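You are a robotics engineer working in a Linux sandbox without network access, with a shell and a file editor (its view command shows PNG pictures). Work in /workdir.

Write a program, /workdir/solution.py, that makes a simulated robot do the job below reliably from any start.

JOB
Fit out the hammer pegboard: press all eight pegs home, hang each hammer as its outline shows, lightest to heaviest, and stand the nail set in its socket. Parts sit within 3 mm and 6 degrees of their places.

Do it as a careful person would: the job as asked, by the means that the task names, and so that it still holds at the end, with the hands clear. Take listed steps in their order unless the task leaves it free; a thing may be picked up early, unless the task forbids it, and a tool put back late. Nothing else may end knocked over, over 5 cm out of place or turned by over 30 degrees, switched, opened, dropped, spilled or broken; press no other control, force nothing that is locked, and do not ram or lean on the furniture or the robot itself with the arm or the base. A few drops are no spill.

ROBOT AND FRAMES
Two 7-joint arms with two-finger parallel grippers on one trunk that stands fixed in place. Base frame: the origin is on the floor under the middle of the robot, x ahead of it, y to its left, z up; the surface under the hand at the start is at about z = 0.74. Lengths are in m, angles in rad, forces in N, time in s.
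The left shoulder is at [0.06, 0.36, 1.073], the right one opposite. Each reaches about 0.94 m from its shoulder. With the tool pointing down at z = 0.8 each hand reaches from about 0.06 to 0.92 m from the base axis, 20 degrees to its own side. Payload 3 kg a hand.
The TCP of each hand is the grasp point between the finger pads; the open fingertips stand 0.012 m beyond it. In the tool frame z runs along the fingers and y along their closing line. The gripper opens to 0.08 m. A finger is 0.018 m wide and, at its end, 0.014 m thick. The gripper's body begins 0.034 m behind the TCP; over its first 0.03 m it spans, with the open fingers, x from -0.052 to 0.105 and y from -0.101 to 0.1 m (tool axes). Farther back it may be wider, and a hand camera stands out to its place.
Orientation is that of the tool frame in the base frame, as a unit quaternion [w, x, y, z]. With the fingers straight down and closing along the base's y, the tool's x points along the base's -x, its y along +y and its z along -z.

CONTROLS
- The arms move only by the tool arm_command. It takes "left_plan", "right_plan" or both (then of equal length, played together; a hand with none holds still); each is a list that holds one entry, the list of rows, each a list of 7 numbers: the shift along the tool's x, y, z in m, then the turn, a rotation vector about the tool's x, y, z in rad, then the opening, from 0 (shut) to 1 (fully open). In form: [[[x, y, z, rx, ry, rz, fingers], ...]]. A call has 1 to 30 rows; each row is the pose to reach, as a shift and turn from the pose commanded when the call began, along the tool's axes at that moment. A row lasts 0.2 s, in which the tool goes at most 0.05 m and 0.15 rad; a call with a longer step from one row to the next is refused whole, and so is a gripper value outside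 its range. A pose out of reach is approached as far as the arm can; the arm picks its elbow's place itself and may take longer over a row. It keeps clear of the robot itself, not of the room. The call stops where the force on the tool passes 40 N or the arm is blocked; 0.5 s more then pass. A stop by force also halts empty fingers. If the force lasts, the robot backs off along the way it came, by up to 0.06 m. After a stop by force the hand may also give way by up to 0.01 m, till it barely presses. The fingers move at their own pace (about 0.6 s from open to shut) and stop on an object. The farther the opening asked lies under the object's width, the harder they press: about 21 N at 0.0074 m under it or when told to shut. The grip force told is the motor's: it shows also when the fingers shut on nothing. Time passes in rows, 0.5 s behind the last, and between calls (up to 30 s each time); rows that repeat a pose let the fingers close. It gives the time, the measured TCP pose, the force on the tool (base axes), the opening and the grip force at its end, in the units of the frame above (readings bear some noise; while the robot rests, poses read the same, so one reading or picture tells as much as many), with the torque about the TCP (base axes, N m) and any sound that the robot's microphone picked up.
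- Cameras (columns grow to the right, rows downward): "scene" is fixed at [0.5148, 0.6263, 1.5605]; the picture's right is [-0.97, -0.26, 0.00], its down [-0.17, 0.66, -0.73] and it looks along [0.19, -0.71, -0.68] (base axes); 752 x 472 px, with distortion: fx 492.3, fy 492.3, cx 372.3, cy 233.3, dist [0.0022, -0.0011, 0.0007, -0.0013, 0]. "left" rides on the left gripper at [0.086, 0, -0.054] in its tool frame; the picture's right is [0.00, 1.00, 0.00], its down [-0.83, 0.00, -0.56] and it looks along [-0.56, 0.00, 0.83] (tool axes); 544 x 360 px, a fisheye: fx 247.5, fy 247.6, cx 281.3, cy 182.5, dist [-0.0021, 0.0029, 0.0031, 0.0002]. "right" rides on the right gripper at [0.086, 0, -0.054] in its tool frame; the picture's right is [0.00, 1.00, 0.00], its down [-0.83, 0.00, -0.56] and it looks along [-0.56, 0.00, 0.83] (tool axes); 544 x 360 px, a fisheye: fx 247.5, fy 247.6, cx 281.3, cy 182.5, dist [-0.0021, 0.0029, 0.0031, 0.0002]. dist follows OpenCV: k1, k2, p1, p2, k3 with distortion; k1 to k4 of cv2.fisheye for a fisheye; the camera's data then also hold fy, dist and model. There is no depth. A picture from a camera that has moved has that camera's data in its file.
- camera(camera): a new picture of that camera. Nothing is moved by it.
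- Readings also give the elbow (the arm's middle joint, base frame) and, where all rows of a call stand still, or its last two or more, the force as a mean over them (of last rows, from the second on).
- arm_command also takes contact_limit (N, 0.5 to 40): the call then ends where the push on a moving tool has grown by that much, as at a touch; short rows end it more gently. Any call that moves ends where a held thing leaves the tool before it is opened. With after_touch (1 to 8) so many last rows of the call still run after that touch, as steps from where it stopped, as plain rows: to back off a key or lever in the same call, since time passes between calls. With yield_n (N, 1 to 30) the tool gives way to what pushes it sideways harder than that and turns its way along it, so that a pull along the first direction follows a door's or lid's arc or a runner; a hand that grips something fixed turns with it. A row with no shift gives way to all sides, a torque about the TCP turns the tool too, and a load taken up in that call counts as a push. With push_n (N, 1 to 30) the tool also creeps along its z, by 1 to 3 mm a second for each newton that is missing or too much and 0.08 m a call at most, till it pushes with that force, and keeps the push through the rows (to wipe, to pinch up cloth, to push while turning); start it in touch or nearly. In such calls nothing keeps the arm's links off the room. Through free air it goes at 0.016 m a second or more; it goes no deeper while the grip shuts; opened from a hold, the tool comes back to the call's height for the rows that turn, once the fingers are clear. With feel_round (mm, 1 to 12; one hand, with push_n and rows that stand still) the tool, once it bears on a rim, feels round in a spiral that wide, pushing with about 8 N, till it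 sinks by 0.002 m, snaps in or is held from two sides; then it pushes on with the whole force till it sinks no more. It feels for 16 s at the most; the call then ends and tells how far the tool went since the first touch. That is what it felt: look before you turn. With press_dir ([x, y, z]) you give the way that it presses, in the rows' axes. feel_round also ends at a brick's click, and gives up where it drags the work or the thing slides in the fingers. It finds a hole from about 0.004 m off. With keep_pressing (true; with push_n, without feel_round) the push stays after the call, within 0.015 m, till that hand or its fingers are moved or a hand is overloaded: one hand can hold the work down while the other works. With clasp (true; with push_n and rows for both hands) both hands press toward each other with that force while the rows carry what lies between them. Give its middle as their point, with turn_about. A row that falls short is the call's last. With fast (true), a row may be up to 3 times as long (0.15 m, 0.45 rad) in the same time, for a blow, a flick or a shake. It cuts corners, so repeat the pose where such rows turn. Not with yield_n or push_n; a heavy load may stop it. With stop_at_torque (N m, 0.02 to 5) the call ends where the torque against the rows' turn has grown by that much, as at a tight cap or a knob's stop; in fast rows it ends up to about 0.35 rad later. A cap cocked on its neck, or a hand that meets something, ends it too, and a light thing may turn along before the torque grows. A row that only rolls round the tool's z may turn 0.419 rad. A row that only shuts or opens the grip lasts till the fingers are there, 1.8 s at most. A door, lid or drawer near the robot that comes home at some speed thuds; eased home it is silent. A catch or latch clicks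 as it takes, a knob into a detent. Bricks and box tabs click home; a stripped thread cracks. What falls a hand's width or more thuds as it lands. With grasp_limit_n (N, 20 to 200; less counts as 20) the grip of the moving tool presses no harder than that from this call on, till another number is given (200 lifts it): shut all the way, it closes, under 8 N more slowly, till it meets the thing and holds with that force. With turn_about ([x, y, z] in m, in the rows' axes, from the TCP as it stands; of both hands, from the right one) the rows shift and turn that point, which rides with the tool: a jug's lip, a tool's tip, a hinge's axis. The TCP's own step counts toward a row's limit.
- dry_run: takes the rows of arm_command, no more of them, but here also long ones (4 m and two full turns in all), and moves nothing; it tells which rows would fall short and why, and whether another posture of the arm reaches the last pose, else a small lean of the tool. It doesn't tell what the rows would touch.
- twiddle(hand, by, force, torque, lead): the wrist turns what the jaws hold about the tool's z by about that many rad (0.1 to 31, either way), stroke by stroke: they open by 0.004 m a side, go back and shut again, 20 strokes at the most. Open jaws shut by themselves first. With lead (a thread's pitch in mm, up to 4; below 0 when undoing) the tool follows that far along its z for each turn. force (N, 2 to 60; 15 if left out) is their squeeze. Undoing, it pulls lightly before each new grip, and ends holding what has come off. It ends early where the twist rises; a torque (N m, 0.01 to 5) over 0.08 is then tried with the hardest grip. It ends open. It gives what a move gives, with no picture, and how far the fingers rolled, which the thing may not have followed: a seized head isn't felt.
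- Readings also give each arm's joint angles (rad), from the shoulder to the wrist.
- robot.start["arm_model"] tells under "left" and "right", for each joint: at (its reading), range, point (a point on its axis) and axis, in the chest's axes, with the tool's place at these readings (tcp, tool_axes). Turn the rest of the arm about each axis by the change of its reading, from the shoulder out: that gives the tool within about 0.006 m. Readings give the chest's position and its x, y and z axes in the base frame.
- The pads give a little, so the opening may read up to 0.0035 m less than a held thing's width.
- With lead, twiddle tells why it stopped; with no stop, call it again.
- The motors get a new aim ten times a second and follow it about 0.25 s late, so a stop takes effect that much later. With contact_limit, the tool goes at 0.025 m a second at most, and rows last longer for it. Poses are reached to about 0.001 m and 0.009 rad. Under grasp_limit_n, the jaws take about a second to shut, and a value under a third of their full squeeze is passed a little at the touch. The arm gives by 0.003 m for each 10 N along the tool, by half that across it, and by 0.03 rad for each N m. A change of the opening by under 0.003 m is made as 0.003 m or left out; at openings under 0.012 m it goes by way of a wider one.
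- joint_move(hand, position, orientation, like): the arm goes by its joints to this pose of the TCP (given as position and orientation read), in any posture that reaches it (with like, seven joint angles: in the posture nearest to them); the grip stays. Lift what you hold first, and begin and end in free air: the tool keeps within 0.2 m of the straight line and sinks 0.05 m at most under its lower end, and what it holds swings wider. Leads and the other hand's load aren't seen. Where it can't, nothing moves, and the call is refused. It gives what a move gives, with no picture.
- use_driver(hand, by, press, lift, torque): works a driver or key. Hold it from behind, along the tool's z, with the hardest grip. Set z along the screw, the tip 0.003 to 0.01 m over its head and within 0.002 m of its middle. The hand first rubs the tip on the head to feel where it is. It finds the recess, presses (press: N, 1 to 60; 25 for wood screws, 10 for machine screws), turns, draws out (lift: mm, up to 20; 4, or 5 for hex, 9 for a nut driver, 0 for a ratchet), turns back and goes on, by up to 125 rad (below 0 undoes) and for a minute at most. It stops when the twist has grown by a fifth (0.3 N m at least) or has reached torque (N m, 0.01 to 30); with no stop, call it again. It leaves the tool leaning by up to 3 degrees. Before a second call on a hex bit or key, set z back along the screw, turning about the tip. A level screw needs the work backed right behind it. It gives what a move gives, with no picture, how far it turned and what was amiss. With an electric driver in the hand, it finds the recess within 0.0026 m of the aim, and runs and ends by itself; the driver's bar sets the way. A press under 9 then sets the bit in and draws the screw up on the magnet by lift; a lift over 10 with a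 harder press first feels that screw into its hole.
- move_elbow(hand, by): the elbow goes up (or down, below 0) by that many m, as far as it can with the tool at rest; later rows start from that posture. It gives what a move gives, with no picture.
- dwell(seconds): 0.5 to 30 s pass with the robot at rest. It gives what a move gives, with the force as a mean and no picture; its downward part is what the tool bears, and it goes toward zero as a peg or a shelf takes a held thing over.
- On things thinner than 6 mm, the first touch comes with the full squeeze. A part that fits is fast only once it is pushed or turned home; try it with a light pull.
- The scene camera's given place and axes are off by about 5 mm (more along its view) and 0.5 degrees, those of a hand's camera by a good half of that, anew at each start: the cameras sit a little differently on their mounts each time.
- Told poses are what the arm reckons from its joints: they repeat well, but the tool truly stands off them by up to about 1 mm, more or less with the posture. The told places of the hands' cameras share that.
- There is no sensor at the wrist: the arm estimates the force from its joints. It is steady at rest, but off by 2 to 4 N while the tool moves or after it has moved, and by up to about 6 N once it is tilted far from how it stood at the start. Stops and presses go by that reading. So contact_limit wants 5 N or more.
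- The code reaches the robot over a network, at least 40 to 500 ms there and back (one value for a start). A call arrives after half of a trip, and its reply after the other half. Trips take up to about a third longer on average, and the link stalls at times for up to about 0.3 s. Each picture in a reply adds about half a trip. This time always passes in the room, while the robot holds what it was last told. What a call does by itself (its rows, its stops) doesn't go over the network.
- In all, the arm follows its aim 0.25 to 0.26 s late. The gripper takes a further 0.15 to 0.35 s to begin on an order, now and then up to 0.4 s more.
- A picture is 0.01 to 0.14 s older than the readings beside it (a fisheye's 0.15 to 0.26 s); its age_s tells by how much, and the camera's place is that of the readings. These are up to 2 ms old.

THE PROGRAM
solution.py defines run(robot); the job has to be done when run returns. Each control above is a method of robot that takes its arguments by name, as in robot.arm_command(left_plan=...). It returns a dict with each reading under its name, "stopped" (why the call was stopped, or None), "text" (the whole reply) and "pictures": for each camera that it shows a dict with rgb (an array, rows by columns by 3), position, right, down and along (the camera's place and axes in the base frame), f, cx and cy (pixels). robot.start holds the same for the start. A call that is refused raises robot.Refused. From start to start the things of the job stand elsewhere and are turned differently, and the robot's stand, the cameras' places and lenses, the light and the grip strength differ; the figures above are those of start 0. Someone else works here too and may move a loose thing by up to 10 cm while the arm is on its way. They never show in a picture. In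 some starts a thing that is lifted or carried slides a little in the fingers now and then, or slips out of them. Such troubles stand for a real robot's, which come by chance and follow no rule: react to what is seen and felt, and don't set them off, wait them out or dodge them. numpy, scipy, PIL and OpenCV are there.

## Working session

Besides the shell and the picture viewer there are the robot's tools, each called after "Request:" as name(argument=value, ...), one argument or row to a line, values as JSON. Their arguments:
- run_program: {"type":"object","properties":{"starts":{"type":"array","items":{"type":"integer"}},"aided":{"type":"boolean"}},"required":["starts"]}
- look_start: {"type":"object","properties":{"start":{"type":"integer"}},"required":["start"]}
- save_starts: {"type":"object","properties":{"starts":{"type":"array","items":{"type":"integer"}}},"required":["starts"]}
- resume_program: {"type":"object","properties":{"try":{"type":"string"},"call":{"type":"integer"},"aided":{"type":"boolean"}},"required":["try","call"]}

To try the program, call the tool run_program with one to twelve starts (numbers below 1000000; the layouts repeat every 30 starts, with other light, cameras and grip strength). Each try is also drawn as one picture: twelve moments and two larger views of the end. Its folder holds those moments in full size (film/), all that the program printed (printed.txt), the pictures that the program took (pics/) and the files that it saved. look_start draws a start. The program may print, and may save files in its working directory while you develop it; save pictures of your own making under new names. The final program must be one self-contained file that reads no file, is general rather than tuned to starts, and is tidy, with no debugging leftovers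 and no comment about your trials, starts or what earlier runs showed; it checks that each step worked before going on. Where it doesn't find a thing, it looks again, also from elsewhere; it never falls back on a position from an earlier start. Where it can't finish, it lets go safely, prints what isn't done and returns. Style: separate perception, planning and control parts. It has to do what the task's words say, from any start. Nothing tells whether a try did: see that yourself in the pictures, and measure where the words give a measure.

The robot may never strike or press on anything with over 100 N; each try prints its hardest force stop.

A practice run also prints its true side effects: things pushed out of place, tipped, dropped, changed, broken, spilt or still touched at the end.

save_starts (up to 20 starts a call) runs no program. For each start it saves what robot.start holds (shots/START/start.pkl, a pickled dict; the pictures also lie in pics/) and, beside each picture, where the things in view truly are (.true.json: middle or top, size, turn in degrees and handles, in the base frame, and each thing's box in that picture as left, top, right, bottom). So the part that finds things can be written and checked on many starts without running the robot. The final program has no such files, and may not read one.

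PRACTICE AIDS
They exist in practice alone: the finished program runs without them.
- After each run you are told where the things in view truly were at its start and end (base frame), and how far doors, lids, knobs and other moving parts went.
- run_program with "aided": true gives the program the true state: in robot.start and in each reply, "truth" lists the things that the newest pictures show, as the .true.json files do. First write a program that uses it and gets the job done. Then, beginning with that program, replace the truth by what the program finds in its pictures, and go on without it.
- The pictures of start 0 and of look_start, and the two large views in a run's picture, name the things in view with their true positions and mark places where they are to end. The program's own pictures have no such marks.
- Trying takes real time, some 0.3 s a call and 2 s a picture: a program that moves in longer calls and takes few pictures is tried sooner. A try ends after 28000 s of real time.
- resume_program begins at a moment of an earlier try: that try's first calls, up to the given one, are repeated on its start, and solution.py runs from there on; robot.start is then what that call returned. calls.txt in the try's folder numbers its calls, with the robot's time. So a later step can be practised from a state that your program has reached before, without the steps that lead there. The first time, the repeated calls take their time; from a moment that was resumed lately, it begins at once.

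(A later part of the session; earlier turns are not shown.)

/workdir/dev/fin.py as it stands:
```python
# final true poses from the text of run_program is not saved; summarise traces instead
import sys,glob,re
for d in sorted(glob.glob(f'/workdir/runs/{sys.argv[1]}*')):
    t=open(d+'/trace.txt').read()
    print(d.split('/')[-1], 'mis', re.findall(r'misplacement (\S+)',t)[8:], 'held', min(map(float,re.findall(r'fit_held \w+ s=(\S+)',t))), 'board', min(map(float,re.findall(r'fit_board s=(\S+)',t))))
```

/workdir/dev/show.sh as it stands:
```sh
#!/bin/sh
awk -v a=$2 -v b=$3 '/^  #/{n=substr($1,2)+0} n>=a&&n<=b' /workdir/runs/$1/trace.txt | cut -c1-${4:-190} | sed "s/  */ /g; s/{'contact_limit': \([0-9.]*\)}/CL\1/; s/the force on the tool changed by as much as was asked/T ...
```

Request:
run_program(
  starts=[1020,2041,3063,4085,5107,6128,7149,8171,9193,10214,11236,12259],
  aided=false,
)

```text
start 1020: the program ran to its end; ended at 971 s after 469 calls; force stops 0; side effects: none; picture: runs/018_start1020/film.png
truly, at the start (base frame, m): yellow tack hammer middle [0.656, -0.193, 0.748], turned -102.0 degrees; green curved claw hammer middle [0.729, -0.333, 0.751], turned -87.0 degrees; black straight claw hammer middle [0.695, 0.205, 0.752], turned -90.0 degrees; white cross peen hammer middle [0.75, 0.038, 0.753], turned -85.0 degrees; nail set middle [0.684, -0.434, 0.756], turned -90.0 degrees; hammer peg middle [0.622, -0.041, 0.782], turned -90.0 degrees; hammer peg middle [0.622, -0.089, 0.782], turned -90.0 degrees; hammer peg middle [0.664, -0.041, 0.782], turned -90.0 degrees; hammer peg middle [0.664, -0.089, 0.782], turned -90.0 degrees; hammer peg middle [0.706, -0.041, 0.782], turned -90.0 degrees; hammer peg middle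 [0.706, -0.089, 0.782], turned -90.0 degrees; hammer peg middle [0.748, -0.041, 0.782], turned -90.0 degrees; hammer peg middle [0.748, -0.089, 0.782], turned -90.0 degrees
truly, at the end (base frame, m): yellow tack hammer middle [0.856, 0.138, 0.917], turned -90.0 degrees; green curved claw hammer middle [0.853, 0.021, 0.905], turned -90.0 degrees; black straight claw hammer middle [0.853, -0.121, 0.901], turned -90.0 degrees; white cross peen hammer middle [0.854, -0.245, 0.908], turned -90.0 degrees; nail set middle [0.84, -0.308, 0.877], turned -89.0 degrees; hammer peg middle [0.848, 0.156, 1.008], turned 90.0 degrees; hammer peg middle [0.848, 0.114, 1.008], turned 73.0 degrees; hammer peg middle [0.848, 0.045, 1.006], turned 90.0 degrees; hammer peg middle [0.848, -0.001, 1.002], turned 90.0 degrees; hammer peg middle [0.848, -0.094, 1.001], turned 88.0 degrees; hammer peg middle [0.848, -0.142, 1.007], turned 91.0 degrees; hammer peg middle [0.848, -0.265, 0.99], turned -85.0 degrees; hammer peg middle [0.848, -0.219, 0.99], turned -89.0 degrees
#307 12 oz straight claw hammer: it is not where it was
#344 12 oz straight claw hammer: things lie otherwise than they did
#352 12 oz straight claw hammer: no grasp takes it home
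#469 Done: the pegs, the hammers and the nail set are home.
#469 calls 469 t 971.2 cpu 100.188800667

start 2041: the program ran to its end; ended at 797 s after 423 calls; force stops 0; side effects: none; picture: runs/018_start2041/film.png
truly, at the start (base frame, m): yellow tack hammer middle [0.663, -0.177, 0.748], turned -100.0 degrees; green curved claw hammer middle [0.706, -0.318, 0.751], turned -96.0 degrees; black straight claw hammer middle [0.675, 0.218, 0.752], turned -79.0 degrees; white cross peen hammer middle [0.705, 0.043, 0.753], turned -102.0 degrees; nail set middle [0.684, -0.434, 0.756], turned -90.0 degrees; hammer peg middle [0.622, -0.041, 0.782], turned -90.0 degrees; hammer peg middle [0.622, -0.089, 0.782], turned -90.0 degrees; hammer peg middle [0.664, -0.041, 0.782], turned -90.0 degrees; hammer peg middle [0.664, -0.089, 0.782], turned -90.0 degrees; hammer peg middle [0.706, -0.041, 0.782], turned -90.0 degrees; hammer peg middle [0.706, -0.089, 0.782], turned -90.0 degrees; hammer peg middle [0.748, -0.041, 0.782], turned -90.0 degrees; hammer peg middle [0.748, -0.089, 0.782], turned -90.0 degrees
truly, at the end (base frame, m): yellow tack hammer middle [0.855, 0.139, 0.918], turned -90.0 degrees; green curved claw hammer middle [0.853, 0.021, 0.904], turned -92.0 degrees; black straight claw hammer middle [0.852, -0.12, 0.901], turned -90.0 degrees; white cross peen hammer middle [0.851, -0.244, 0.909], turned -90.0 degrees; nail set middle [0.841, -0.309, 0.877], turned -90.0 degrees; hammer peg middle [0.848, 0.156, 1.008], turned 89.0 degrees; hammer peg middle [0.848, 0.114, 1.008], turned 142.0 degrees; hammer peg middle [0.848, 0.045, 1.005], turned 85.0 degrees; hammer peg middle [0.848, -0.001, 1.001], turned 88.0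 degrees; hammer peg middle [0.848, -0.093, 1.001], turned 86.0 degrees; hammer peg middle [0.848, -0.143, 1.007], turned 90.0 degrees; hammer peg middle [0.848, -0.265, 0.99], turned -87.0 degrees; hammer peg middle [0.848, -0.219, 0.991], turned -90.0 degrees
#423 Done: the pegs, the hammers and the nail set are home.
#423 calls 423 t 796.7 cpu 70.117913467

start 3063: the program ran to its end; ended at 835 s after 408 calls; force stops 0; side effects: none; picture: runs/018_start3063/film.png
truly, at the start (base frame, m): yellow tack hammer middle [0.665, -0.128, 0.748], turned -97.0 degrees; green curved claw hammer middle [0.704, -0.27, 0.751], turned -94.0 degrees; black straight claw hammer middle [0.674, 0.234, 0.752], turned -94.0 degrees; white cross peen hammer middle [0.655, 0.098, 0.753], turned -88.0 degrees; nail set middle [0.684, -0.384, 0.756], turned -90.0 degrees; hammer peg middle [0.622, 0.009, 0.782], turned -90.0 degrees; hammer peg middle [0.622, -0.039, 0.782], turned -90.0 degrees; hammer peg middle [0.664, 0.009, 0.782], turned -90.0 degrees; hammer peg middle [0.664, -0.039, 0.782], turned -90.0 degrees; hammer peg middle [0.706, 0.009, 0.782], turned -90.0 degrees; hammer peg middle [0.706, -0.039, 0.782], turned -90.0 degrees; hammer peg middle [0.748, 0.009, 0.782], turned -90.0 degrees; hammer peg middle [0.748, -0.039, 0.782], turned -90.0 degrees
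truly, at the end (base frame, m): yellow tack hammer middle [0.856, 0.188, 0.917], turned -89.0 degrees; green curved claw hammer middle [0.853, 0.071, 0.905], turned -90.0 degrees; black straight claw hammer middle [0.854, -0.071, 0.901], turned -89.0 degrees; white cross peen hammer middle [0.851, -0.194, 0.909], turned -89.0 degrees; nail set middle [0.84, -0.26, 0.877], turned -87.0 degrees; hammer peg middle [0.848, 0.164, 1.008], turned 90.0 degrees; hammer peg middle [0.848, 0.206, 1.008], turned -90.0 degrees; hammer peg middle [0.848, 0.095, 1.006], turned 90.0 degrees; hammer peg middle [0.848, 0.048, 1.001], turned 90.0 degrees; hammer peg middle [0.848, -0.044, 1.0], turned 89.0 degrees; hammer peg middle [0.848, -0.093, 1.007], turned -3.0 degrees; hammer peg middle [0.848, -0.215, 0.991], turned -88.0 degrees; hammer peg middle [0.848, -0.169, 0.991], turned -90.0 degrees
#313 12 oz straight claw hammer: things lie otherwise than they did
#408 Done: the pegs, the hammers and the nail set are home.
#408 calls 408 t 834.7 cpu 90.065683784

start 4085: the program ran to its end; ended at 835 s after 427 calls; force stops 0; side effects: none; picture: runs/018_start4085/film.png
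truly, at the start (base frame, m): yellow tack hammer middle [0.704, -0.148, 0.748], turned -97.0 degrees; green curved claw hammer middle [0.717, -0.276, 0.751], turned -94.0 degrees; black straight claw hammer middle [0.668, 0.284, 0.752], turned -84.0 degrees; white cross peen hammer middle [0.703, 0.137, 0.753], turned -98.0 degrees; nail set middle [0.684, -0.384, 0.756], turned -90.0 degrees; hammer peg middle [0.622, 0.009, 0.782], turned -90.0 degrees; hammer peg middle [0.622, -0.039, 0.782], turned -90.0 degrees; hammer peg middle [0.664, 0.009, 0.782], turned -90.0 degrees; hammer peg middle [0.664, -0.039, 0.782], turned -90.0 degrees; hammer peg middle [0.706, 0.009, 0.782], turned -90.0 degrees; hammer peg middle [0.706, -0.039, 0.782], turned -90.0 degrees; hammer peg middle [0.748, 0.009, 0.782], turned -90.0 degrees; hammer peg middle [0.748, -0.039, 0.782], turned -90.0 degrees
truly, at the end (base frame, m): yellow tack hammer middle [0.856, 0.189, 0.917], turned -90.0 degrees; green curved claw hammer middle [0.853, 0.072, 0.905], turned -91.0 degrees; black straight claw hammer middle [0.853, -0.072, 0.9], turned -89.0 degrees; white cross peen hammer middle [0.851, -0.194, 0.909], turned -90.0 degrees; nail set middle [0.839, -0.258, 0.877], turned -90.0 degrees; hammer peg middle [0.848, 0.164, 1.008], turned 90.0 degrees; hammer peg middle [0.848, 0.206, 1.008], turned -90.0 degrees; hammer peg middle [0.848, 0.095, 1.006], turned 90.0 degrees; hammer peg middle [0.848, 0.048, 1.001], turned 89.0 degrees; hammer peg middle [0.848, -0.044, 1.0], turned 89.0 degrees; hammer peg middle [0.848, -0.093, 1.007], turned -19.0 degrees; hammer peg middle [0.848, -0.215, 0.991], turned -88.0 degrees; hammer peg middle [0.848, -0.169, 0.991], turned -90.0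 degrees
#331 12 oz straight claw hammer: things lie otherwise than they did
#427 Done: the pegs, the hammers and the nail set are home.
#427 calls 427 t 835.4 cpu 90.696840731

start 5107: the program ran to its end; ended at 722 s after 389 calls; force stops 0; side effects: none; picture: runs/018_start5107/film.png
truly, at the start (base frame, m): yellow tack hammer middle [0.671, -0.143, 0.748], turned -85.0 degrees; green curved claw hammer middle [0.697, -0.284, 0.751], turned -80.0 degrees; black straight claw hammer middle [0.71, 0.289, 0.752], turned -83.0 degrees; white cross peen hammer middle [0.693, 0.098, 0.753], turned -101.0 degrees; nail set middle [0.684, -0.384, 0.756], turned -90.0 degrees; hammer peg middle [0.622, 0.009, 0.782], turned -90.0 degrees; hammer peg middle [0.622, -0.039, 0.782], turned -90.0 degrees; hammer peg middle [0.664, 0.009, 0.782], turned -90.0 degrees; hammer peg middle [0.664, -0.039, 0.782], turned -90.0 degrees; hammer peg middle [0.706, 0.009, 0.782], turned -90.0 degrees; hammer peg middle [0.706, -0.039, 0.782], turned -90.0 degrees; hammer peg middle [0.748, 0.009, 0.782], turned -90.0 degrees; hammer peg middle [0.748, -0.039, 0.782], turned -90.0 degrees
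truly, at the end (base frame, m): yellow tack hammer middle [0.856, 0.187, 0.917], turned -90.0 degrees; green curved claw hammer middle [0.853, 0.071, 0.905], turned -90.0 degrees; black straight claw hammer middle [0.853, -0.072, 0.901], turned -90.0 degrees; white cross peen hammer middle [0.852, -0.194, 0.909], turned -89.0 degrees; nail set middle [0.84, -0.258, 0.877], turned -89.0 degrees; hammer peg middle [0.848, 0.164, 1.008], turned 89.0 degrees; hammer peg middle [0.848, 0.206, 1.008], turned -90.0 degrees; hammer peg middle [0.848, 0.096, 1.006], turned 90.0 degrees; hammer peg middle [0.848, 0.049, 1.002], turned 90.0 degrees; hammer peg middle [0.848, -0.044, 1.001], turned 90.0 degrees; hammer peg middle [0.848, -0.093, 1.007], turned 36.0 degrees; hammer peg middle [0.848, -0.215, 0.991], turned -88.0 degrees; hammer peg middle [0.848, -0.169, 0.991], turned -90.0 degrees
#389 Done: the pegs, the hammers and the nail set are home.
#389 calls 389 t 721.6 cpu 85.606159998

start 6128: the program ran to its end; ended at 770 s after 395 calls; force stops 0; side effects: none; picture: runs/018_start6128/film.png
truly, at the start (base frame, m): yellow tack hammer middle [0.664, -0.158, 0.748], turned -80.0 degrees; green curved claw hammer middle [0.717, -0.298, 0.751], turned -97.0 degrees; black straight claw hammer middle [0.714, 0.261, 0.752], turned -90.0 degrees; white cross peen hammer middle [0.658, 0.111, 0.753], turned -92.0 degrees; nail set middle [0.684, -0.384, 0.756], turned -90.0 degrees; hammer peg middle [0.622, 0.009, 0.782], turned -90.0 degrees; hammer peg middle [0.622, -0.039, 0.782], turned -90.0 degrees; hammer peg middle [0.664, 0.009, 0.782], turned -90.0 degrees; hammer peg middle [0.664, -0.039, 0.782], turned -90.0 degrees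; hammer peg middle [0.706, 0.009, 0.782], turned -90.0 degrees; hammer peg middle [0.706, -0.039, 0.782], turned -90.0 degrees; hammer peg middle [0.748, 0.009, 0.782], turned -90.0 degrees; hammer peg middle [0.748, -0.039, 0.782], turned -90.0 degrees
truly, at the end (base frame, m): yellow tack hammer middle [0.855, 0.188, 0.917], turned -90.0 degrees; green curved claw hammer middle [0.854, 0.071, 0.905], turned -91.0 degrees; black straight claw hammer middle [0.854, -0.07, 0.9], turned -90.0 degrees; white cross peen hammer middle [0.851, -0.194, 0.909], turned -90.0 degrees; nail set middle [0.841, -0.259, 0.877], turned -90.0 degrees; hammer peg middle [0.848, 0.164, 1.008], turned 90.0 degrees; hammer peg middle [0.848, 0.206, 1.008], turned -90.0 degrees; hammer peg middle [0.848, 0.095, 1.006], turned 90.0 degrees; hammer peg middle [0.848, 0.048, 1.001], turned 89.0 degrees; hammer peg middle [0.848, -0.043, 1.0], turned 88.0 degrees; hammer peg middle [0.848, -0.092, 1.007], turned -90.0 degrees; hammer peg middle [0.848, -0.215, 0.991], turned -88.0 degrees; hammer peg middle [0.848, -0.169, 0.991], turned -90.0 degrees
#296 12 oz straight claw hammer: things lie otherwise than they did
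#357 nail set: things lie otherwise than they did
#395 Done: the pegs, the hammers and the nail set are home.
#395 calls 395 t 770.1 cpu 90.919822193

start 7149: the program ran to its end; ended at 978 s after 485 calls; force stops 0; side effects: none; picture: runs/018_start7149/film.png
truly, at the start (base frame, m): yellow tack hammer middle [0.71, -0.177, 0.748], turned -85.0 degrees; green curved claw hammer middle [0.688, -0.299, 0.751], turned -92.0 degrees; black straight claw hammer middle [0.693, 0.226, 0.752], turned -89.0 degrees; white cross peen hammer middle [0.714, 0.094, 0.753], turned -82.0 degrees; nail set middle [0.684, -0.384, 0.756], turned -90.0 degrees; hammer peg middle [0.622, 0.009, 0.782], turned -90.0 degrees; hammer peg middle [0.622, -0.039, 0.782], turned -90.0 degrees; hammer peg middle [0.664, 0.009, 0.782], turned -90.0 degrees; hammer peg middle [0.664, -0.039, 0.782], turned -90.0 degrees; hammer peg middle [0.706, 0.009, 0.782], turned -90.0 degrees; hammer peg middle [0.706, -0.039, 0.782], turned -90.0 degrees; hammer peg middle [0.748, 0.009, 0.782], turned -90.0 degrees; hammer peg middle [0.748, -0.039, 0.782], turned -90.0 degrees
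truly, at the end (base frame, m): yellow tack hammer middle [0.855, 0.188, 0.917], turned -90.0 degrees; green curved claw hammer middle [0.853, 0.071, 0.905], turned -90.0 degrees; black straight claw hammer middle [0.854, -0.071, 0.901], turned -89.0 degrees; white cross peen hammer middle [0.851, -0.195, 0.909], turned -89.0 degrees; nail set middle [0.839, -0.259, 0.877], turned -90.0 degrees; hammer peg middle [0.848, 0.164, 1.008], turned 90.0 degrees; hammer peg middle [0.848, 0.206, 1.008], turned -90.0 degrees; hammer peg middle [0.848, 0.095, 1.006], turned 90.0 degrees; hammer peg middle [0.848, 0.049, 1.002], turned 90.0 degrees; hammer peg middle [0.848, -0.044, 1.001], turned 89.0 degrees; hammer peg middle [0.848, -0.092, 1.007], turned 22.0 degrees; hammer peg middle [0.848, -0.215, 0.991], turned -88.0 degrees; hammer peg middle [0.848, -0.169, 0.991], turned -90.0 degrees
#289 8 oz curved claw hammer: it is not where it was
#303 8 oz curved claw hammer: it is not where it was
#317 8 oz curved claw hammer: it is not where it was
#331 8 oz curved claw hammer: it is not where it was
#345 8 oz curved claw hammer: it is not where it was
#485 Done: the pegs, the hammers and the nail set are home.
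#485 calls 485 t 978.2 cpu 102.939366629

start 8171: the program ran to its end; ended at 805 s after 403 calls; force stops 0; side effects: none; picture: runs/018_start8171/film.png
truly, at the start (base frame, m): yellow tack hammer middle [0.666, -0.24, 0.748], turned -82.0 degrees; green curved claw hammer middle [0.696, -0.397, 0.751], turned -83.0 degrees; black straight claw hammer middle [0.688, 0.172, 0.752], turned -84.0 degrees; white cross peen hammer middle [0.749, 0.015, 0.753], turned -81.0 degrees; nail set middle [0.684, -0.484, 0.756], turned -90.0 degrees; hammer peg middle [0.622, -0.091, 0.782], turned -90.0 degrees; hammer peg middle [0.622, -0.139, 0.782], turned -90.0 degrees; hammer peg middle [0.664, -0.091, 0.782], turned -90.0 degrees; hammer peg middle [0.664, -0.139, 0.782], turned -90.0 degrees; hammer peg middle [0.706, -0.091, 0.782], turned -90.0 degrees; hammer peg middle [0.706, -0.139, 0.782], turned -90.0 degrees; hammer peg middle [0.748, -0.091, 0.782], turned -90.0 degrees; hammer peg middle [0.748, -0.139, 0.782], turned -90.0 degrees
truly, at the end (base frame, m): yellow tack hammer middle [0.856, 0.087, 0.917], turned -90.0 degrees; green curved claw hammer middle [0.853, -0.029, 0.904], turned -90.0 degrees; black straight claw hammer middle [0.853, -0.171, 0.901], turned -89.0 degrees; white cross peen hammer middle [0.851, -0.294, 0.909], turned -90.0 degrees; nail set middle [0.839, -0.36, 0.877], turned -90.0 degrees; hammer peg middle [0.848, -0.005, 1.006], turned 93.0 degrees; hammer peg middle [0.848, -0.051, 1.001], turned 90.0 degrees; hammer peg middle [0.848, 0.106, 1.008], turned 91.0 degrees; hammer peg middle [0.848, 0.064, 1.008], turned -64.0 degrees; hammer peg middle [0.848, -0.192, 1.007], turned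 40.0 degrees; hammer peg middle [0.848, -0.144, 1.001], turned 90.0 degrees; hammer peg middle [0.848, -0.269, 0.991], turned -90.0 degrees; hammer peg middle [0.848, -0.315, 0.991], turned -89.0 degrees
#278 12 oz straight claw hammer: things lie otherwise than they did
#403 Done: the pegs, the hammers and the nail set are home.
#403 calls 403 t 804.9 cpu 85.79263542

start 9193: the program ran to its end; ended at 790 s after 395 calls; force stops 0; side effects: none; picture: runs/018_start9193/film.png
truly, at the start (base frame, m): yellow tack hammer middle [0.652, -0.156, 0.748], turned -96.0 degrees; green curved claw hammer middle [0.695, -0.276, 0.751], turned -92.0 degrees; black straight claw hammer middle [0.718, 0.285, 0.752], turned -87.0 degrees; white cross peen hammer middle [0.684, 0.109, 0.753], turned -73.0 degrees; nail set middle [0.684, -0.384, 0.756], turned -90.0 degrees; hammer peg middle [0.622, 0.009, 0.782], turned -90.0 degrees; hammer peg middle [0.622, -0.039, 0.782], turned -90.0 degrees; hammer peg middle [0.664, 0.009, 0.782], turned -90.0 degrees; hammer peg middle [0.664, -0.039, 0.782], turned -90.0 degrees; hammer peg middle [0.706, 0.009, 0.782], turned -90.0 degrees; hammer peg middle [0.706, -0.039, 0.782], turned -90.0 degrees; hammer peg middle [0.748, 0.009, 0.782], turned -90.0 degrees; hammer peg middle [0.748, -0.039, 0.782], turned -90.0 degrees; worn face middle [0.583, -0.5, 0.757], turned -90.0 degrees
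truly, at the end (base frame, m): yellow tack hammer middle [0.856, 0.188, 0.917], turned -90.0 degrees; green curved claw hammer middle [0.854, 0.071, 0.904], turned -90.0 degrees; black straight claw hammer middle [0.854, -0.071, 0.9], turned -89.0 degrees; white cross peen hammer middle [0.85, -0.195, 0.909], turned -90.0 degrees; nail set middle [0.839, -0.259, 0.877], turned -89.0 degrees; hammer peg middle [0.848, 0.164, 1.008], turned 90.0 degrees; hammer peg middle [0.848, 0.206, 1.008], turned -90.0 degrees; hammer peg middle [0.848, 0.095, 1.005], turned 90.0 degrees; hammer peg middle [0.848, 0.048, 1.001], turned 89.0 degrees; hammer peg middle [0.848, -0.044, 1.0], turned 90.0 degrees; hammer peg middle [0.848, -0.093, 1.007], turned -88.0 degrees; hammer peg middle [0.848, -0.215, 0.991], turned -88.0 degrees; hammer peg middle [0.848, -0.169, 0.991], turned -90.0 degrees
#357 nail set: things lie otherwise than they did
#395 Done: the pegs, the hammers and the nail set are home.
#395 calls 395 t 789.5 cpu 71.624095319

start 10214: the program ran to its end; ended at 877 s after 412 calls; force stops 0; side effects: none; picture: runs/018_start10214/film.png
truly, at the start (base frame, m): yellow tack hammer middle [0.74, -0.148, 0.748], turned -90.0 degrees; green curved claw hammer middle [0.696, -0.299, 0.751], turned -84.0 degrees; black straight claw hammer middle [0.671, 0.246, 0.752], turned -91.0 degrees; white cross peen hammer middle [0.687, 0.097, 0.753], turned -99.0 degrees; nail set middle [0.684, -0.384, 0.756], turned -90.0 degrees; hammer peg middle [0.622, 0.009, 0.782], turned -90.0 degrees; hammer peg middle [0.622, -0.039, 0.782], turned -90.0 degrees; hammer peg middle [0.664, 0.009, 0.782], turned -90.0 degrees; hammer peg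 middle [0.664, -0.039, 0.782], turned -90.0 degrees; hammer peg middle [0.706, 0.009, 0.782], turned -90.0 degrees; hammer peg middle [0.706, -0.039, 0.782], turned -90.0 degrees; hammer peg middle [0.748, 0.009, 0.782], turned -90.0 degrees; hammer peg middle [0.748, -0.039, 0.782], turned -90.0 degrees
truly, at the end (base frame, m): yellow tack hammer middle [0.856, 0.189, 0.917], turned -90.0 degrees; green curved claw hammer middle [0.854, 0.071, 0.904], turned -91.0 degrees; black straight claw hammer middle [0.852, -0.071, 0.901], turned -90.0 degrees; white cross peen hammer middle [0.851, -0.195, 0.909], turned -89.0 degrees; nail set middle [0.839, -0.259, 0.877], turned -90.0 degrees; hammer peg middle [0.848, 0.164, 1.008], turned 90.0 degrees; hammer peg middle [0.848, 0.206, 1.008], turned -90.0 degrees; hammer peg middle [0.848, 0.095, 1.006], turned 90.0 degrees; hammer peg middle [0.848, 0.049, 1.001], turned 89.0 degrees; hammer peg middle [0.848, -0.043, 1.001], turned 89.0 degrees; hammer peg middle [0.848, -0.092, 1.007], turned 42.0 degrees; hammer peg middle [0.848, -0.215, 0.991], turned 1.0 degrees; hammer peg middle [0.848, -0.169, 0.991], turned -89.0 degrees
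#412 Done: the pegs, the hammers and the nail set are home.
#412 calls 412 t 877.0 cpu 67.293927834

start 11236: the program ran to its end; ended at 866 s after 431 calls; force stops 0; side effects: none; picture: runs/018_start11236/film.png
truly, at the start (base frame, m): yellow tack hammer middle [0.758, -0.036, 0.748], turned -87.0 degrees; green curved claw hammer middle [0.753, -0.182, 0.751], turned -82.0 degrees; black straight claw hammer middle [0.744, 0.344, 0.752], turned -90.0 degrees; white cross peen hammer middle [0.731, 0.2, 0.753], turned -85.0 degrees; nail set middle [0.734, -0.284, 0.756], turned -90.0 degrees; hammer peg middle [0.672, 0.109, 0.782], turned -90.0 degrees; hammer peg middle [0.672, 0.061, 0.782], turned -90.0 degrees; hammer peg middle [0.714, 0.109, 0.782], turned -90.0 degrees; hammer peg middle [0.714, 0.061, 0.782], turned -90.0 degrees; hammer peg middle [0.756, 0.109, 0.782], turned -90.0 degrees; hammer peg middle [0.756, 0.061, 0.782], turned -90.0 degrees; hammer peg middle [0.798, 0.109, 0.782], turned -90.0 degrees; hammer peg middle [0.798, 0.061, 0.782], turned -90.0 degrees
truly, at the end (base frame, m): yellow tack hammer middle [0.906, 0.288, 0.917], turned -90.0 degrees; green curved claw hammer middle [0.904, 0.171, 0.905], turned -91.0 degrees; black straight claw hammer middle [0.903, 0.03, 0.901], turned -90.0 degrees; white cross peen hammer middle [0.901, -0.095, 0.909], turned -90.0 degrees; nail set middle [0.89, -0.159, 0.877], turned -89.0 degrees; hammer peg middle [0.898, -0.069, 0.991], turned 92.0 degrees; hammer peg middle [0.898, -0.115, 0.991], turned 91.0 degrees; hammer peg middle [0.898, 0.057, 1.001], turned 16.0 degrees; hammer peg middle [0.898, 0.008, 1.007], turned 91.0 degrees;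 hammer peg middle [0.898, 0.149, 1.001], turned 90.0 degrees; hammer peg middle [0.898, 0.195, 1.005], turned -90.0 degrees; hammer peg middle [0.898, 0.264, 1.008], turned 91.0 degrees; hammer peg middle [0.898, 0.306, 1.008], turned -89.0 degrees
#431 Done: the pegs, the hammers and the nail set are home.
#431 calls 431 t 865.4 cpu 83.857429111

start 12259: the program ran to its end; ended at 1056 s after 548 calls; force stops 0; side effects: hb hammer8 is still touched; picture: runs/018_start12259/film.png
truly, at the start (base frame, m): yellow tack hammer middle [0.724, -0.146, 0.748], turned -94.0 degrees; green curved claw hammer middle [0.719, -0.273, 0.751], turned -90.0 degrees; black straight claw hammer middle [0.68, 0.266, 0.752], turned -89.0 degrees; white cross peen hammer middle [0.69, 0.124, 0.753], turned -97.0 degrees; nail set middle [0.684, -0.384, 0.756], turned -90.0 degrees; hammer peg middle [0.622, 0.009, 0.782], turned -90.0 degrees; hammer peg middle [0.622, -0.039, 0.782], turned -90.0 degrees; hammer peg middle [0.664, 0.009, 0.782], turned -90.0 degrees; hammer peg middle [0.664, -0.039, 0.782], turned -90.0 degrees; hammer peg middle [0.706, 0.009, 0.782], turned -90.0 degrees; hammer peg middle [0.706, -0.039, 0.782], turned -90.0 degrees; hammer peg middle [0.748, 0.009, 0.782], turned -90.0 degrees; hammer peg middle [0.748, -0.039, 0.782], turned -90.0 degrees
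truly, at the end (base frame, m): yellow tack hammer middle [0.855, 0.19, 0.917], turned -90.0 degrees; green curved claw hammer middle [0.673, -0.016, 0.842], turned -90.0 degrees; black straight claw hammer middle [0.68, 0.266, 0.752], turned -89.0 degrees; white cross peen hammer middle [0.69, 0.124, 0.753], turned -97.0 degrees; nail set middle [0.684, -0.384, 0.756], turned -90.0 degrees; hammer peg middle [0.848, 0.164, 1.008], turned 90.0 degrees; hammer peg middle [0.848, 0.206, 1.008], turned -90.0 degrees; hammer peg middle [0.848, 0.096, 1.006], turned 89.0 degrees; hammer peg middle [0.848, 0.049, 1.002], turned 90.0 degrees; hammer peg middle [0.848, -0.043, 1.001], turned 90.0 degrees; hammer peg middle [0.848, -0.092, 1.007], turned -107.0 degrees; hammer peg middle [0.848, -0.215, 0.992], turned -90.0 degrees; hammer peg middle [0.848, -0.169, 0.992], turned -90.0 degrees
12 oz straight claw hammer: it doesn't show in the hand as it should
#443 12 oz straight claw hammer: it doesn't show in the hand as it should
#446 16 oz cross peen hammer: it doesn't show in the hand as it should
#449 16 oz cross peen hammer: it doesn't show in the hand as it should
#452 16 oz cross peen hammer: it doesn't show in the hand as it should
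#455 16 oz cross peen hammer: it doesn't show in the hand as it should
#458 16 oz cross peen hammer: it doesn't show in the hand as it should
#461 16 oz cross peen hammer: it doesn't show in the hand as it should
#464 16 oz cross peen hammer: it doesn't show in the hand as it should
#467 nail set: it doesn't show in the hand as it should
#470 nail set: it doesn't show in the hand as it should
#473 nail set: it doesn't show in the hand as it should
#476 nail set: it doesn't show in the hand as it should
#479 nail set: it doesn't show in the hand as it should
#482 nail set: it doesn't show in the hand as it should
#485 nail set: it doesn't show in the hand as it should
#488 last look: it doesn't show in the hand as it should
#491 last look: it doesn't show in the hand as it should
#494 last look: it doesn't show in the hand as it should
#497 last look: it doesn't show in the hand as it should
#500 last look: it doesn't show in the hand as it should
#503 last look: it doesn't show in the hand as it should
#506 last look: it doesn't show in the hand as it should
#509 clearing the hands: it doesn't show in the hand as it should
#512 clearing the hands: it doesn't show in the hand as it should
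#515 clearing the hands: it doesn't show in the hand as it should
#518 clearing the hands: it doesn't show in the hand as it should
#521 clearing the hands: it doesn't show in the hand as it should
#524 clearing the hands: it doesn't show in the hand as it should
#527 clearing the hands: it doesn't show in the hand as it should
#530 clearing the hands: it doesn't show in the hand as it should
#533 clearing the hands: it doesn't show in the hand as it should
#536 clearing the hands: it doesn't show in the hand as it should
#539 clearing the hands: it doesn't show in the hand as it should
#542 clearing the hands: it doesn't show in the hand as it should
#545 clearing the hands: it doesn't show in the hand as it should
#548 clearing the hands: it doesn't show in the hand as it should
#548 Not done: 8 oz curved claw hammer, 12 oz straight claw hammer, 16 oz cross peen hammer, nail set.
#548 calls 548 t 1056.4 cpu 417.433698898
```

```bash
cd /workdir; python3 dev/fin.py 018 | tr -d "'"; python3 dev/pp.py 018 | sed -E 's/ [lr]28\*\([^)]*\)/ ./g'
```

```text
018_start1020 mis [0.84, 0.34, 0.19, 0.81, 0.46, 0.59, 0.67, 0.18, 1.14, 0.21] held 0.74 board 0.84
018_start10214 mis [0.66, 0.34, 0.12, 0.49, 0.48, 0.51, 0.47, 0.16, 0.37, 0.69] held 0.89 board 0.91
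018_start11236 mis [0.55, 0.44, 0.57, 0.46, 0.39, 0.89, 0.67, 0.47, 0.31, 0.32] held 0.85 board 0.82
018_start12259 mis [0.64] held 0.33 board 0.9
018_start2041 mis [0.63, 0.40, 0.24, 0.77, 0.54, 0.52, 0.71, 0.39, 0.39, 0.27] held 0.75 board 0.9
018_start3063 mis [0.64, 0.30, 0.35, 0.63, 0.95, 0.92, 0.48, 0.36, 0.47, 0.89] held 0.85 board 0.86
018_start4085 mis [0.66, 0.58, 0.08, 0.62, 0.60, 0.75, 0.34, 0.36, 0.37, 0.80] held 0.85 board 0.82
018_start5107 mis [0.48, 0.37, 0.27, 0.46, 0.39, 0.64, 0.70, 0.23, 0.37, 0.51] held 0.83 board 0.81
018_start6128 mis [0.61, 0.24, 0.36, 0.73, 0.42, 0.81, 0.65, 0.25, 0.36, 0.25] held 0.83 board 0.74
018_start7149 mis [0.75, 0.21, 0.42, 0.61, 0.83, 0.84, 0.58, 0.27, 0.31, 0.79] held 0.86 board 0.91
018_start8171 mis [0.10, 0.54, 0.34, 0.82, 1.17, 0.45, 0.50, 0.23, 0.35, 0.84] held 0.7 board 0.84
018_start9193 mis [0.49, 0.53, 0.38, 0.36, 0.75, 0.40, 0.48, 0.26, 0.35, 0.76] held 0.9 board 0.79
018_start1020  . . . . . . . .
018_start10214  . . . . . l12(7,0.1,0.4)>l28*(13,-1.2,0.0) . .
018_start11236  . . . . . . . .
018_start12259  . l12(8,0.0,0.0)>l28*(10,-0.8,0.2) . . l12(8,-0.8,0.2)>l28*(11,-0.5,0.0) . . .
018_start2041  . . . . . . . .
018_start3063  . . . . l12(0,-0.3,-0.1)>Rl12(8,0.4,0.2)>l28*(5,-0.2,-0.1) . . .
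018_start4085  . . . . l12(0,-0.3,-0.1)>Rl12(9,0.4,0.7)>l28*(6,0.2,0.4) . . .
018_start5107  . . . . . . . .
018_start6128  . . . . . . . .
018_start7149  . . . . . . . .
018_start8171  . . . . . . . .
018_start9193  . . . . l12(0,-0.5,0.0)>Rl12(8,1.6,0.9)>l28*(6,-0.5,-0.1) . . .
[0.0388 0.     0.     0.     0.     0.     0.    ] 0.3230707797567572 0.2915083026559879
1.3926549007034661e-05 0.3104885186324803
```

```bash
cd /workdir; dev/show.sh 018_start12259 250 300 170 | grep -v "joint" | tail -n +8 | head -40; echo; dev/show.sh 018_start7149 270 304 200 | grep -v "joint"
```

```text
 #261 t=490 arm_c l [700.5 -16.5 777.3] F[1.2, -2.3, -2.1] o14.6 
 #262 t=491 arm_c l [700.8 -15.7 786.7] F[0.6, -0.8, -4.7] o14.6 
 #263 t=492 arm_c l [700.3 -15.9 796.7] F[1.2, -0.8, -2.8] o14.6 
 #264 t=494 arm_c l [700.5 -16. 856.8] F[-0.2, -1.0, -3.3] o14.6 
 #269 t=501 arm_c l [767.3 185.4 980.3] F[-0.4, -3.0, -3.9] o14.6 
fit_held yellow s=0.95 v=0.50 moved [ 0.5 -0.8 0.2 -0.1 -0.1 3.9] (0.1s)
fit_board s=0.99 v=0.33 [871.6 -13.9 740.3] yaw 0.17 (0.2s)
gap 3.9
 #272 t=504 arm_c l [766. 186.1 981.2] F[0.7, -4.4, -4.0] o14.6 
 #273 t=509 arm_c l [846.4 186.3 980.9] F[-1.3, -2.2, -5.4] o14.6 CL9.0 
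 #274 t=511 arm_c l [846.2 186.2 973.5] F[0.2, -2.2, -4.5] o14.6 CL7 
 #275 t=512 arm_c l [846.1 186. 970.5] F[0.2, -3.0, -4.7] o14.6 CL5 
 #276 t=514 arm_c l [846.1 186. 970.6] F[0.5, -3.3, -3.2] o37.6 
 #277 t=517 arm_c l [761.3 185. 970.2] F[0.4, -3.8, -3.9] o37.6 
fit_placed yellow s=0.95 v=0.73 off [ 0.7 -0. -0.1 0.7 -1.4 -0.7] (0.0s)
misplacement 0.64 (0.0s)
plan_fetch None (1.1s)
plan_relay right cost 2.16 (2.6s)
 #280 t=523 arm_c r [ 350.7 -499.1 1200. ] F[1.5, -0.7, -1.4] o42.8 
 #288 t=537 arm_c r [ 761.4 -270.3 825.4] F[0.6, -0.1, -1.6] o42.8 
seen ['gr 0.81/0.56', 'bl 0.00/0.00', 'wh 0.00/0.00', 're 0.99/0.82']
update green [-0. -1.6 -2.4 -0.4 -0. -0. ] 
gap 5.4
 #291 t=540 arm_c r [ 759. -272.7 791. ] F[0.7, -1.2, -0.6] o42.8 
 #292 t=544 arm_c r [ 759.6 -273. 755.6] F[1.0, -1.2, -1.6] o42.8 CL9.0 
 #293 t=546 arm_c r [ 759.7 -272.9 755.6] F[1.7, -0.7, -1.5] o19.6 
 #294 t=547 arm_c r [ 751.6 -273.3 761.1] F[1.0, 0.2, -4.5] o19.6 
 #295 t=549 arm_c r [ 710. -272.7 771. ] F[1.3, -0.7, -3.2] o19.6 
 #296 t=551 arm_c r [ 709.3 -273. 834.9] F[1.1, -0.9, -4.1] o19.6 
fit_held green s=0.36 v=0.17 moved [ -0.9 0.1 -0.7 0.6 -30.6 -3.1] (3.3s)
8 oz curved claw hammer: it doesn't show in the hand as it should
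fit_held green s=0.33 v=0.20 moved [ -0.8 -0.1 0.1 -0.2 -15.9 1.8] (4.4s)
8 oz curved claw hammer: it doesn't show in the hand as it should

 #272 t=558 arm_c l [765.5 185.2 982. ] F[-1.5, -0.4, -5.2] o14.5 
 #273 t=564 arm_c l [845.7 186. 982.1] F[-0.9, -0.6, -4.6] o14.5 CL9.0 
 #274 t=566 arm_c l [845.3 184.9 974.9] F[-0.3, -0.2, -3.0] o14.5 CL7 
 #275 t=568 arm_c l [845.2 185.2 971.4] F[-0.2, 0.1, -2.4] o14.5 CL5 
 #276 t=570 arm_c l [845.2 185.2 971.5] F[0.2, -0.1, -2.6] o38.5 
 #277 t=573 arm_c l [760.3 184.7 971. ] F[0.5, 0.2, -4.1] o38.5 
fit_placed yellow s=0.98 v=0.73 off [ 1.8 0.3 -0.5 0.4 -1.6 1.5] (0.1s)
misplacement 0.75 (0.0s)
plan_fetch right green cost 1.95 (1.0s)
 #280 t=577 arm_c r [ 349.9 -499.8 1200.1] F[0.5, -1.5, 1.3] o42.5 
search_resting green s=0.50 v=0.69 (0.8s)
search_resting white s=0.68 v=0.42 (0.7s)
seen ['gr 0.10/0.88', 'bl 0.00/0.00', 'wh 0.68/0.42', 're 0.92/0.85']
update green LOST 
8 oz curved claw hammer: it is not where it was
search_resting green s=0.71 v=0.72 (0.9s)
seen ['bl 0.83/1.00', 'wh 0.79/1.00', 're 0.00/0.00']
update green FOUND 
plan_fetch right green cost 0.55 (0.8s)
search_resting green s=0.21 v=0.84 (0.7s)
search_resting white s=0.83 v=0.46 (0.9s)
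seen ['gr 0.16/0.95', 'bl 1.00/0.12', 'wh 0.61/0.73', 're 0.76/1.00']
update green LOST 
update white [-29.1 -56.2 -7.5 -1.2 2.4 19. ] 
8 oz curved claw hammer: it is not where it was
```

```bash
cd /workdir; grep -n "update black\|12 oz" runs/018_start{1020,3063,4085,6128,8171}/trace.txt | sed 's/  */ /g; s/runs.018_//; s/trace.txt://' | cut -c1-120; dev/show.sh 018_start1020 395 445 170 | grep -v "joint" | grep -A16 "fit_held white"
```

```text
start1020/10:update black FOUND 
start1020/64:update black [ -4.3 -19.5 -11.4 -4.7 4.4 6.2] 
start1020/95:update black [ 5.4 18.4 15. 4.7 -4.4 -6.2] 
start1020/153:update black [-21.7 -46. 9.2 3.5 -2. 12.4] 
start1020/254:update black [-12.6 -2.3 5.2 2.6 -4.7 9.1] 
start1020/371:update black LOST 
start1020/372:12 oz straight claw hammer: it is not where it was
start1020/380:update black FOUND 
start1020/389:update black [-0. 1.3 1. 0.1 -0. -0. ] 
start1020/413:update black [ 0.2 1.6 -0. 0.2 -0.3 -9.1] 
start1020/414:12 oz straight claw hammer: things lie otherwise than they did
start1020/425:update black [-0.3 0.6 0.7 -0.2 0.3 9.1] 
start1020/426:12 oz straight claw hammer: no grasp takes it home
start1020/435:update black [ 0. 0.3 -0.4 0. -0. 0. ] 
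start3063/10:update black FOUND 
start3063/154:update black [-16.1 -32.5 12.3 1.5 -0.6 10.3] 
start3063/379:update black [ 22.7 35.7 -13.8 -1.7 0.6 -10.3] 
start3063/380:12 oz straight claw hammer: things lie otherwise than they did
start3063/384:update black [ 0. 0.4 -0. -0.1 -0. -0. ] 
start4085/10:update black FOUND 
start4085/152:update black [-17.9 -43.6 12. 2. -1.2 14.3] 
start4085/398:update black [ 29. 42.1 -9.6 -2.4 1.2 -14.2] 
start4085/399:12 oz straight claw hammer: things lie otherwise than they did
start4085/403:update black [-0. -0.1 -0.4 -0.1 -0. -0. ] 
start6128/10:update black FOUND 
start6128/95:update black [-6.3 1.8 -3.5 -0.8 0. 1. ] 
start6128/156:update black [-17.6 -41.9 7. 2.3 -1. 15. ] 
start6128/360:update black [ 27.4 34.8 -9. -1.3 1.4 -14.7] 
start6128/361:12 oz straight claw hammer: things lie otherwise than they did
start6128/365:update black [ 0. 0.4 0.3 -0.2 -0.5 -0.3] 
start8171/10:update black FOUND 
start8171/144:update black [-16.9 -46.3 7.5 3.9 -2.1 10.9] 
start8171/341:update black [ 27.2 44.2 -8.4 -3.5 1.5 -10.8] 
start8171/342:12 oz straight claw hammer: things lie otherwise than they did
start8171/353:update black [-1.5 0.7 0.4 -0.4 0.6 -0.1] 
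start8171/377:update black [-0. 1.2 -0.4 -0.1 0. -0. ] 
fit_held white s=0.90 v=0.42 moved [ 4.1 -0.1 0.8 -0.5 19.9 -0.1] (0.8s)
fit_board s=0.96 v=0.12 [871.7 -64.6 739.6] yaw -0.19 (0.2s)
gap 3.4
 #420 t=877 arm_c r [ 764.1 -241.7 963.3] F[-2.5, -3.2, 0.4] o19.8 
 #421 t=883 arm_c r [ 843.6 -242.1 963.1] F[-3.5, -1.3, 0.5] o19.8 CL9.0 
 #422 t=884 arm_c r [ 844.6 -242.2 961.1] F[-3.5, -0.8, 7.3] o19.8 CL7 
 #423 t=886 arm_c r [ 844.1 -242.9 960.8] F[-1.6, -3.5, 5.3] o19.8 CL5 TOUCH 
 #424 t=888 arm_c r [ 843. -242.6 960.1] F[-3.4, -2.3, 7.5] o42.8 
 #425 t=891 arm_c r [ 758.3 -242.2 959.8] F[-2.4, -2.6, 5.8] o42.8 
fit_placed white s=0.98 v=0.50 off [ 0.7 -0.7 -0.2 0.4 -2.6 -1.1] (0.1s)
misplacement 0.81 (0.0s)
plan_fetch right red cost 1.89 (0.3s)
 #428 t=894 arm_c r [ 757.5 -242.3 959.8] F[-2.2, -2.2, 5.5] o34.6 
seen ['re 0.93/1.00']
update red [ 0. 0.5 1.2 -1. 0. -0. ] 
gap 3.1
 #435 t=904 arm_c r [ 719.5 -434.7 795.5] F[-0.8, -1.4, 1.6] o34.6 
```

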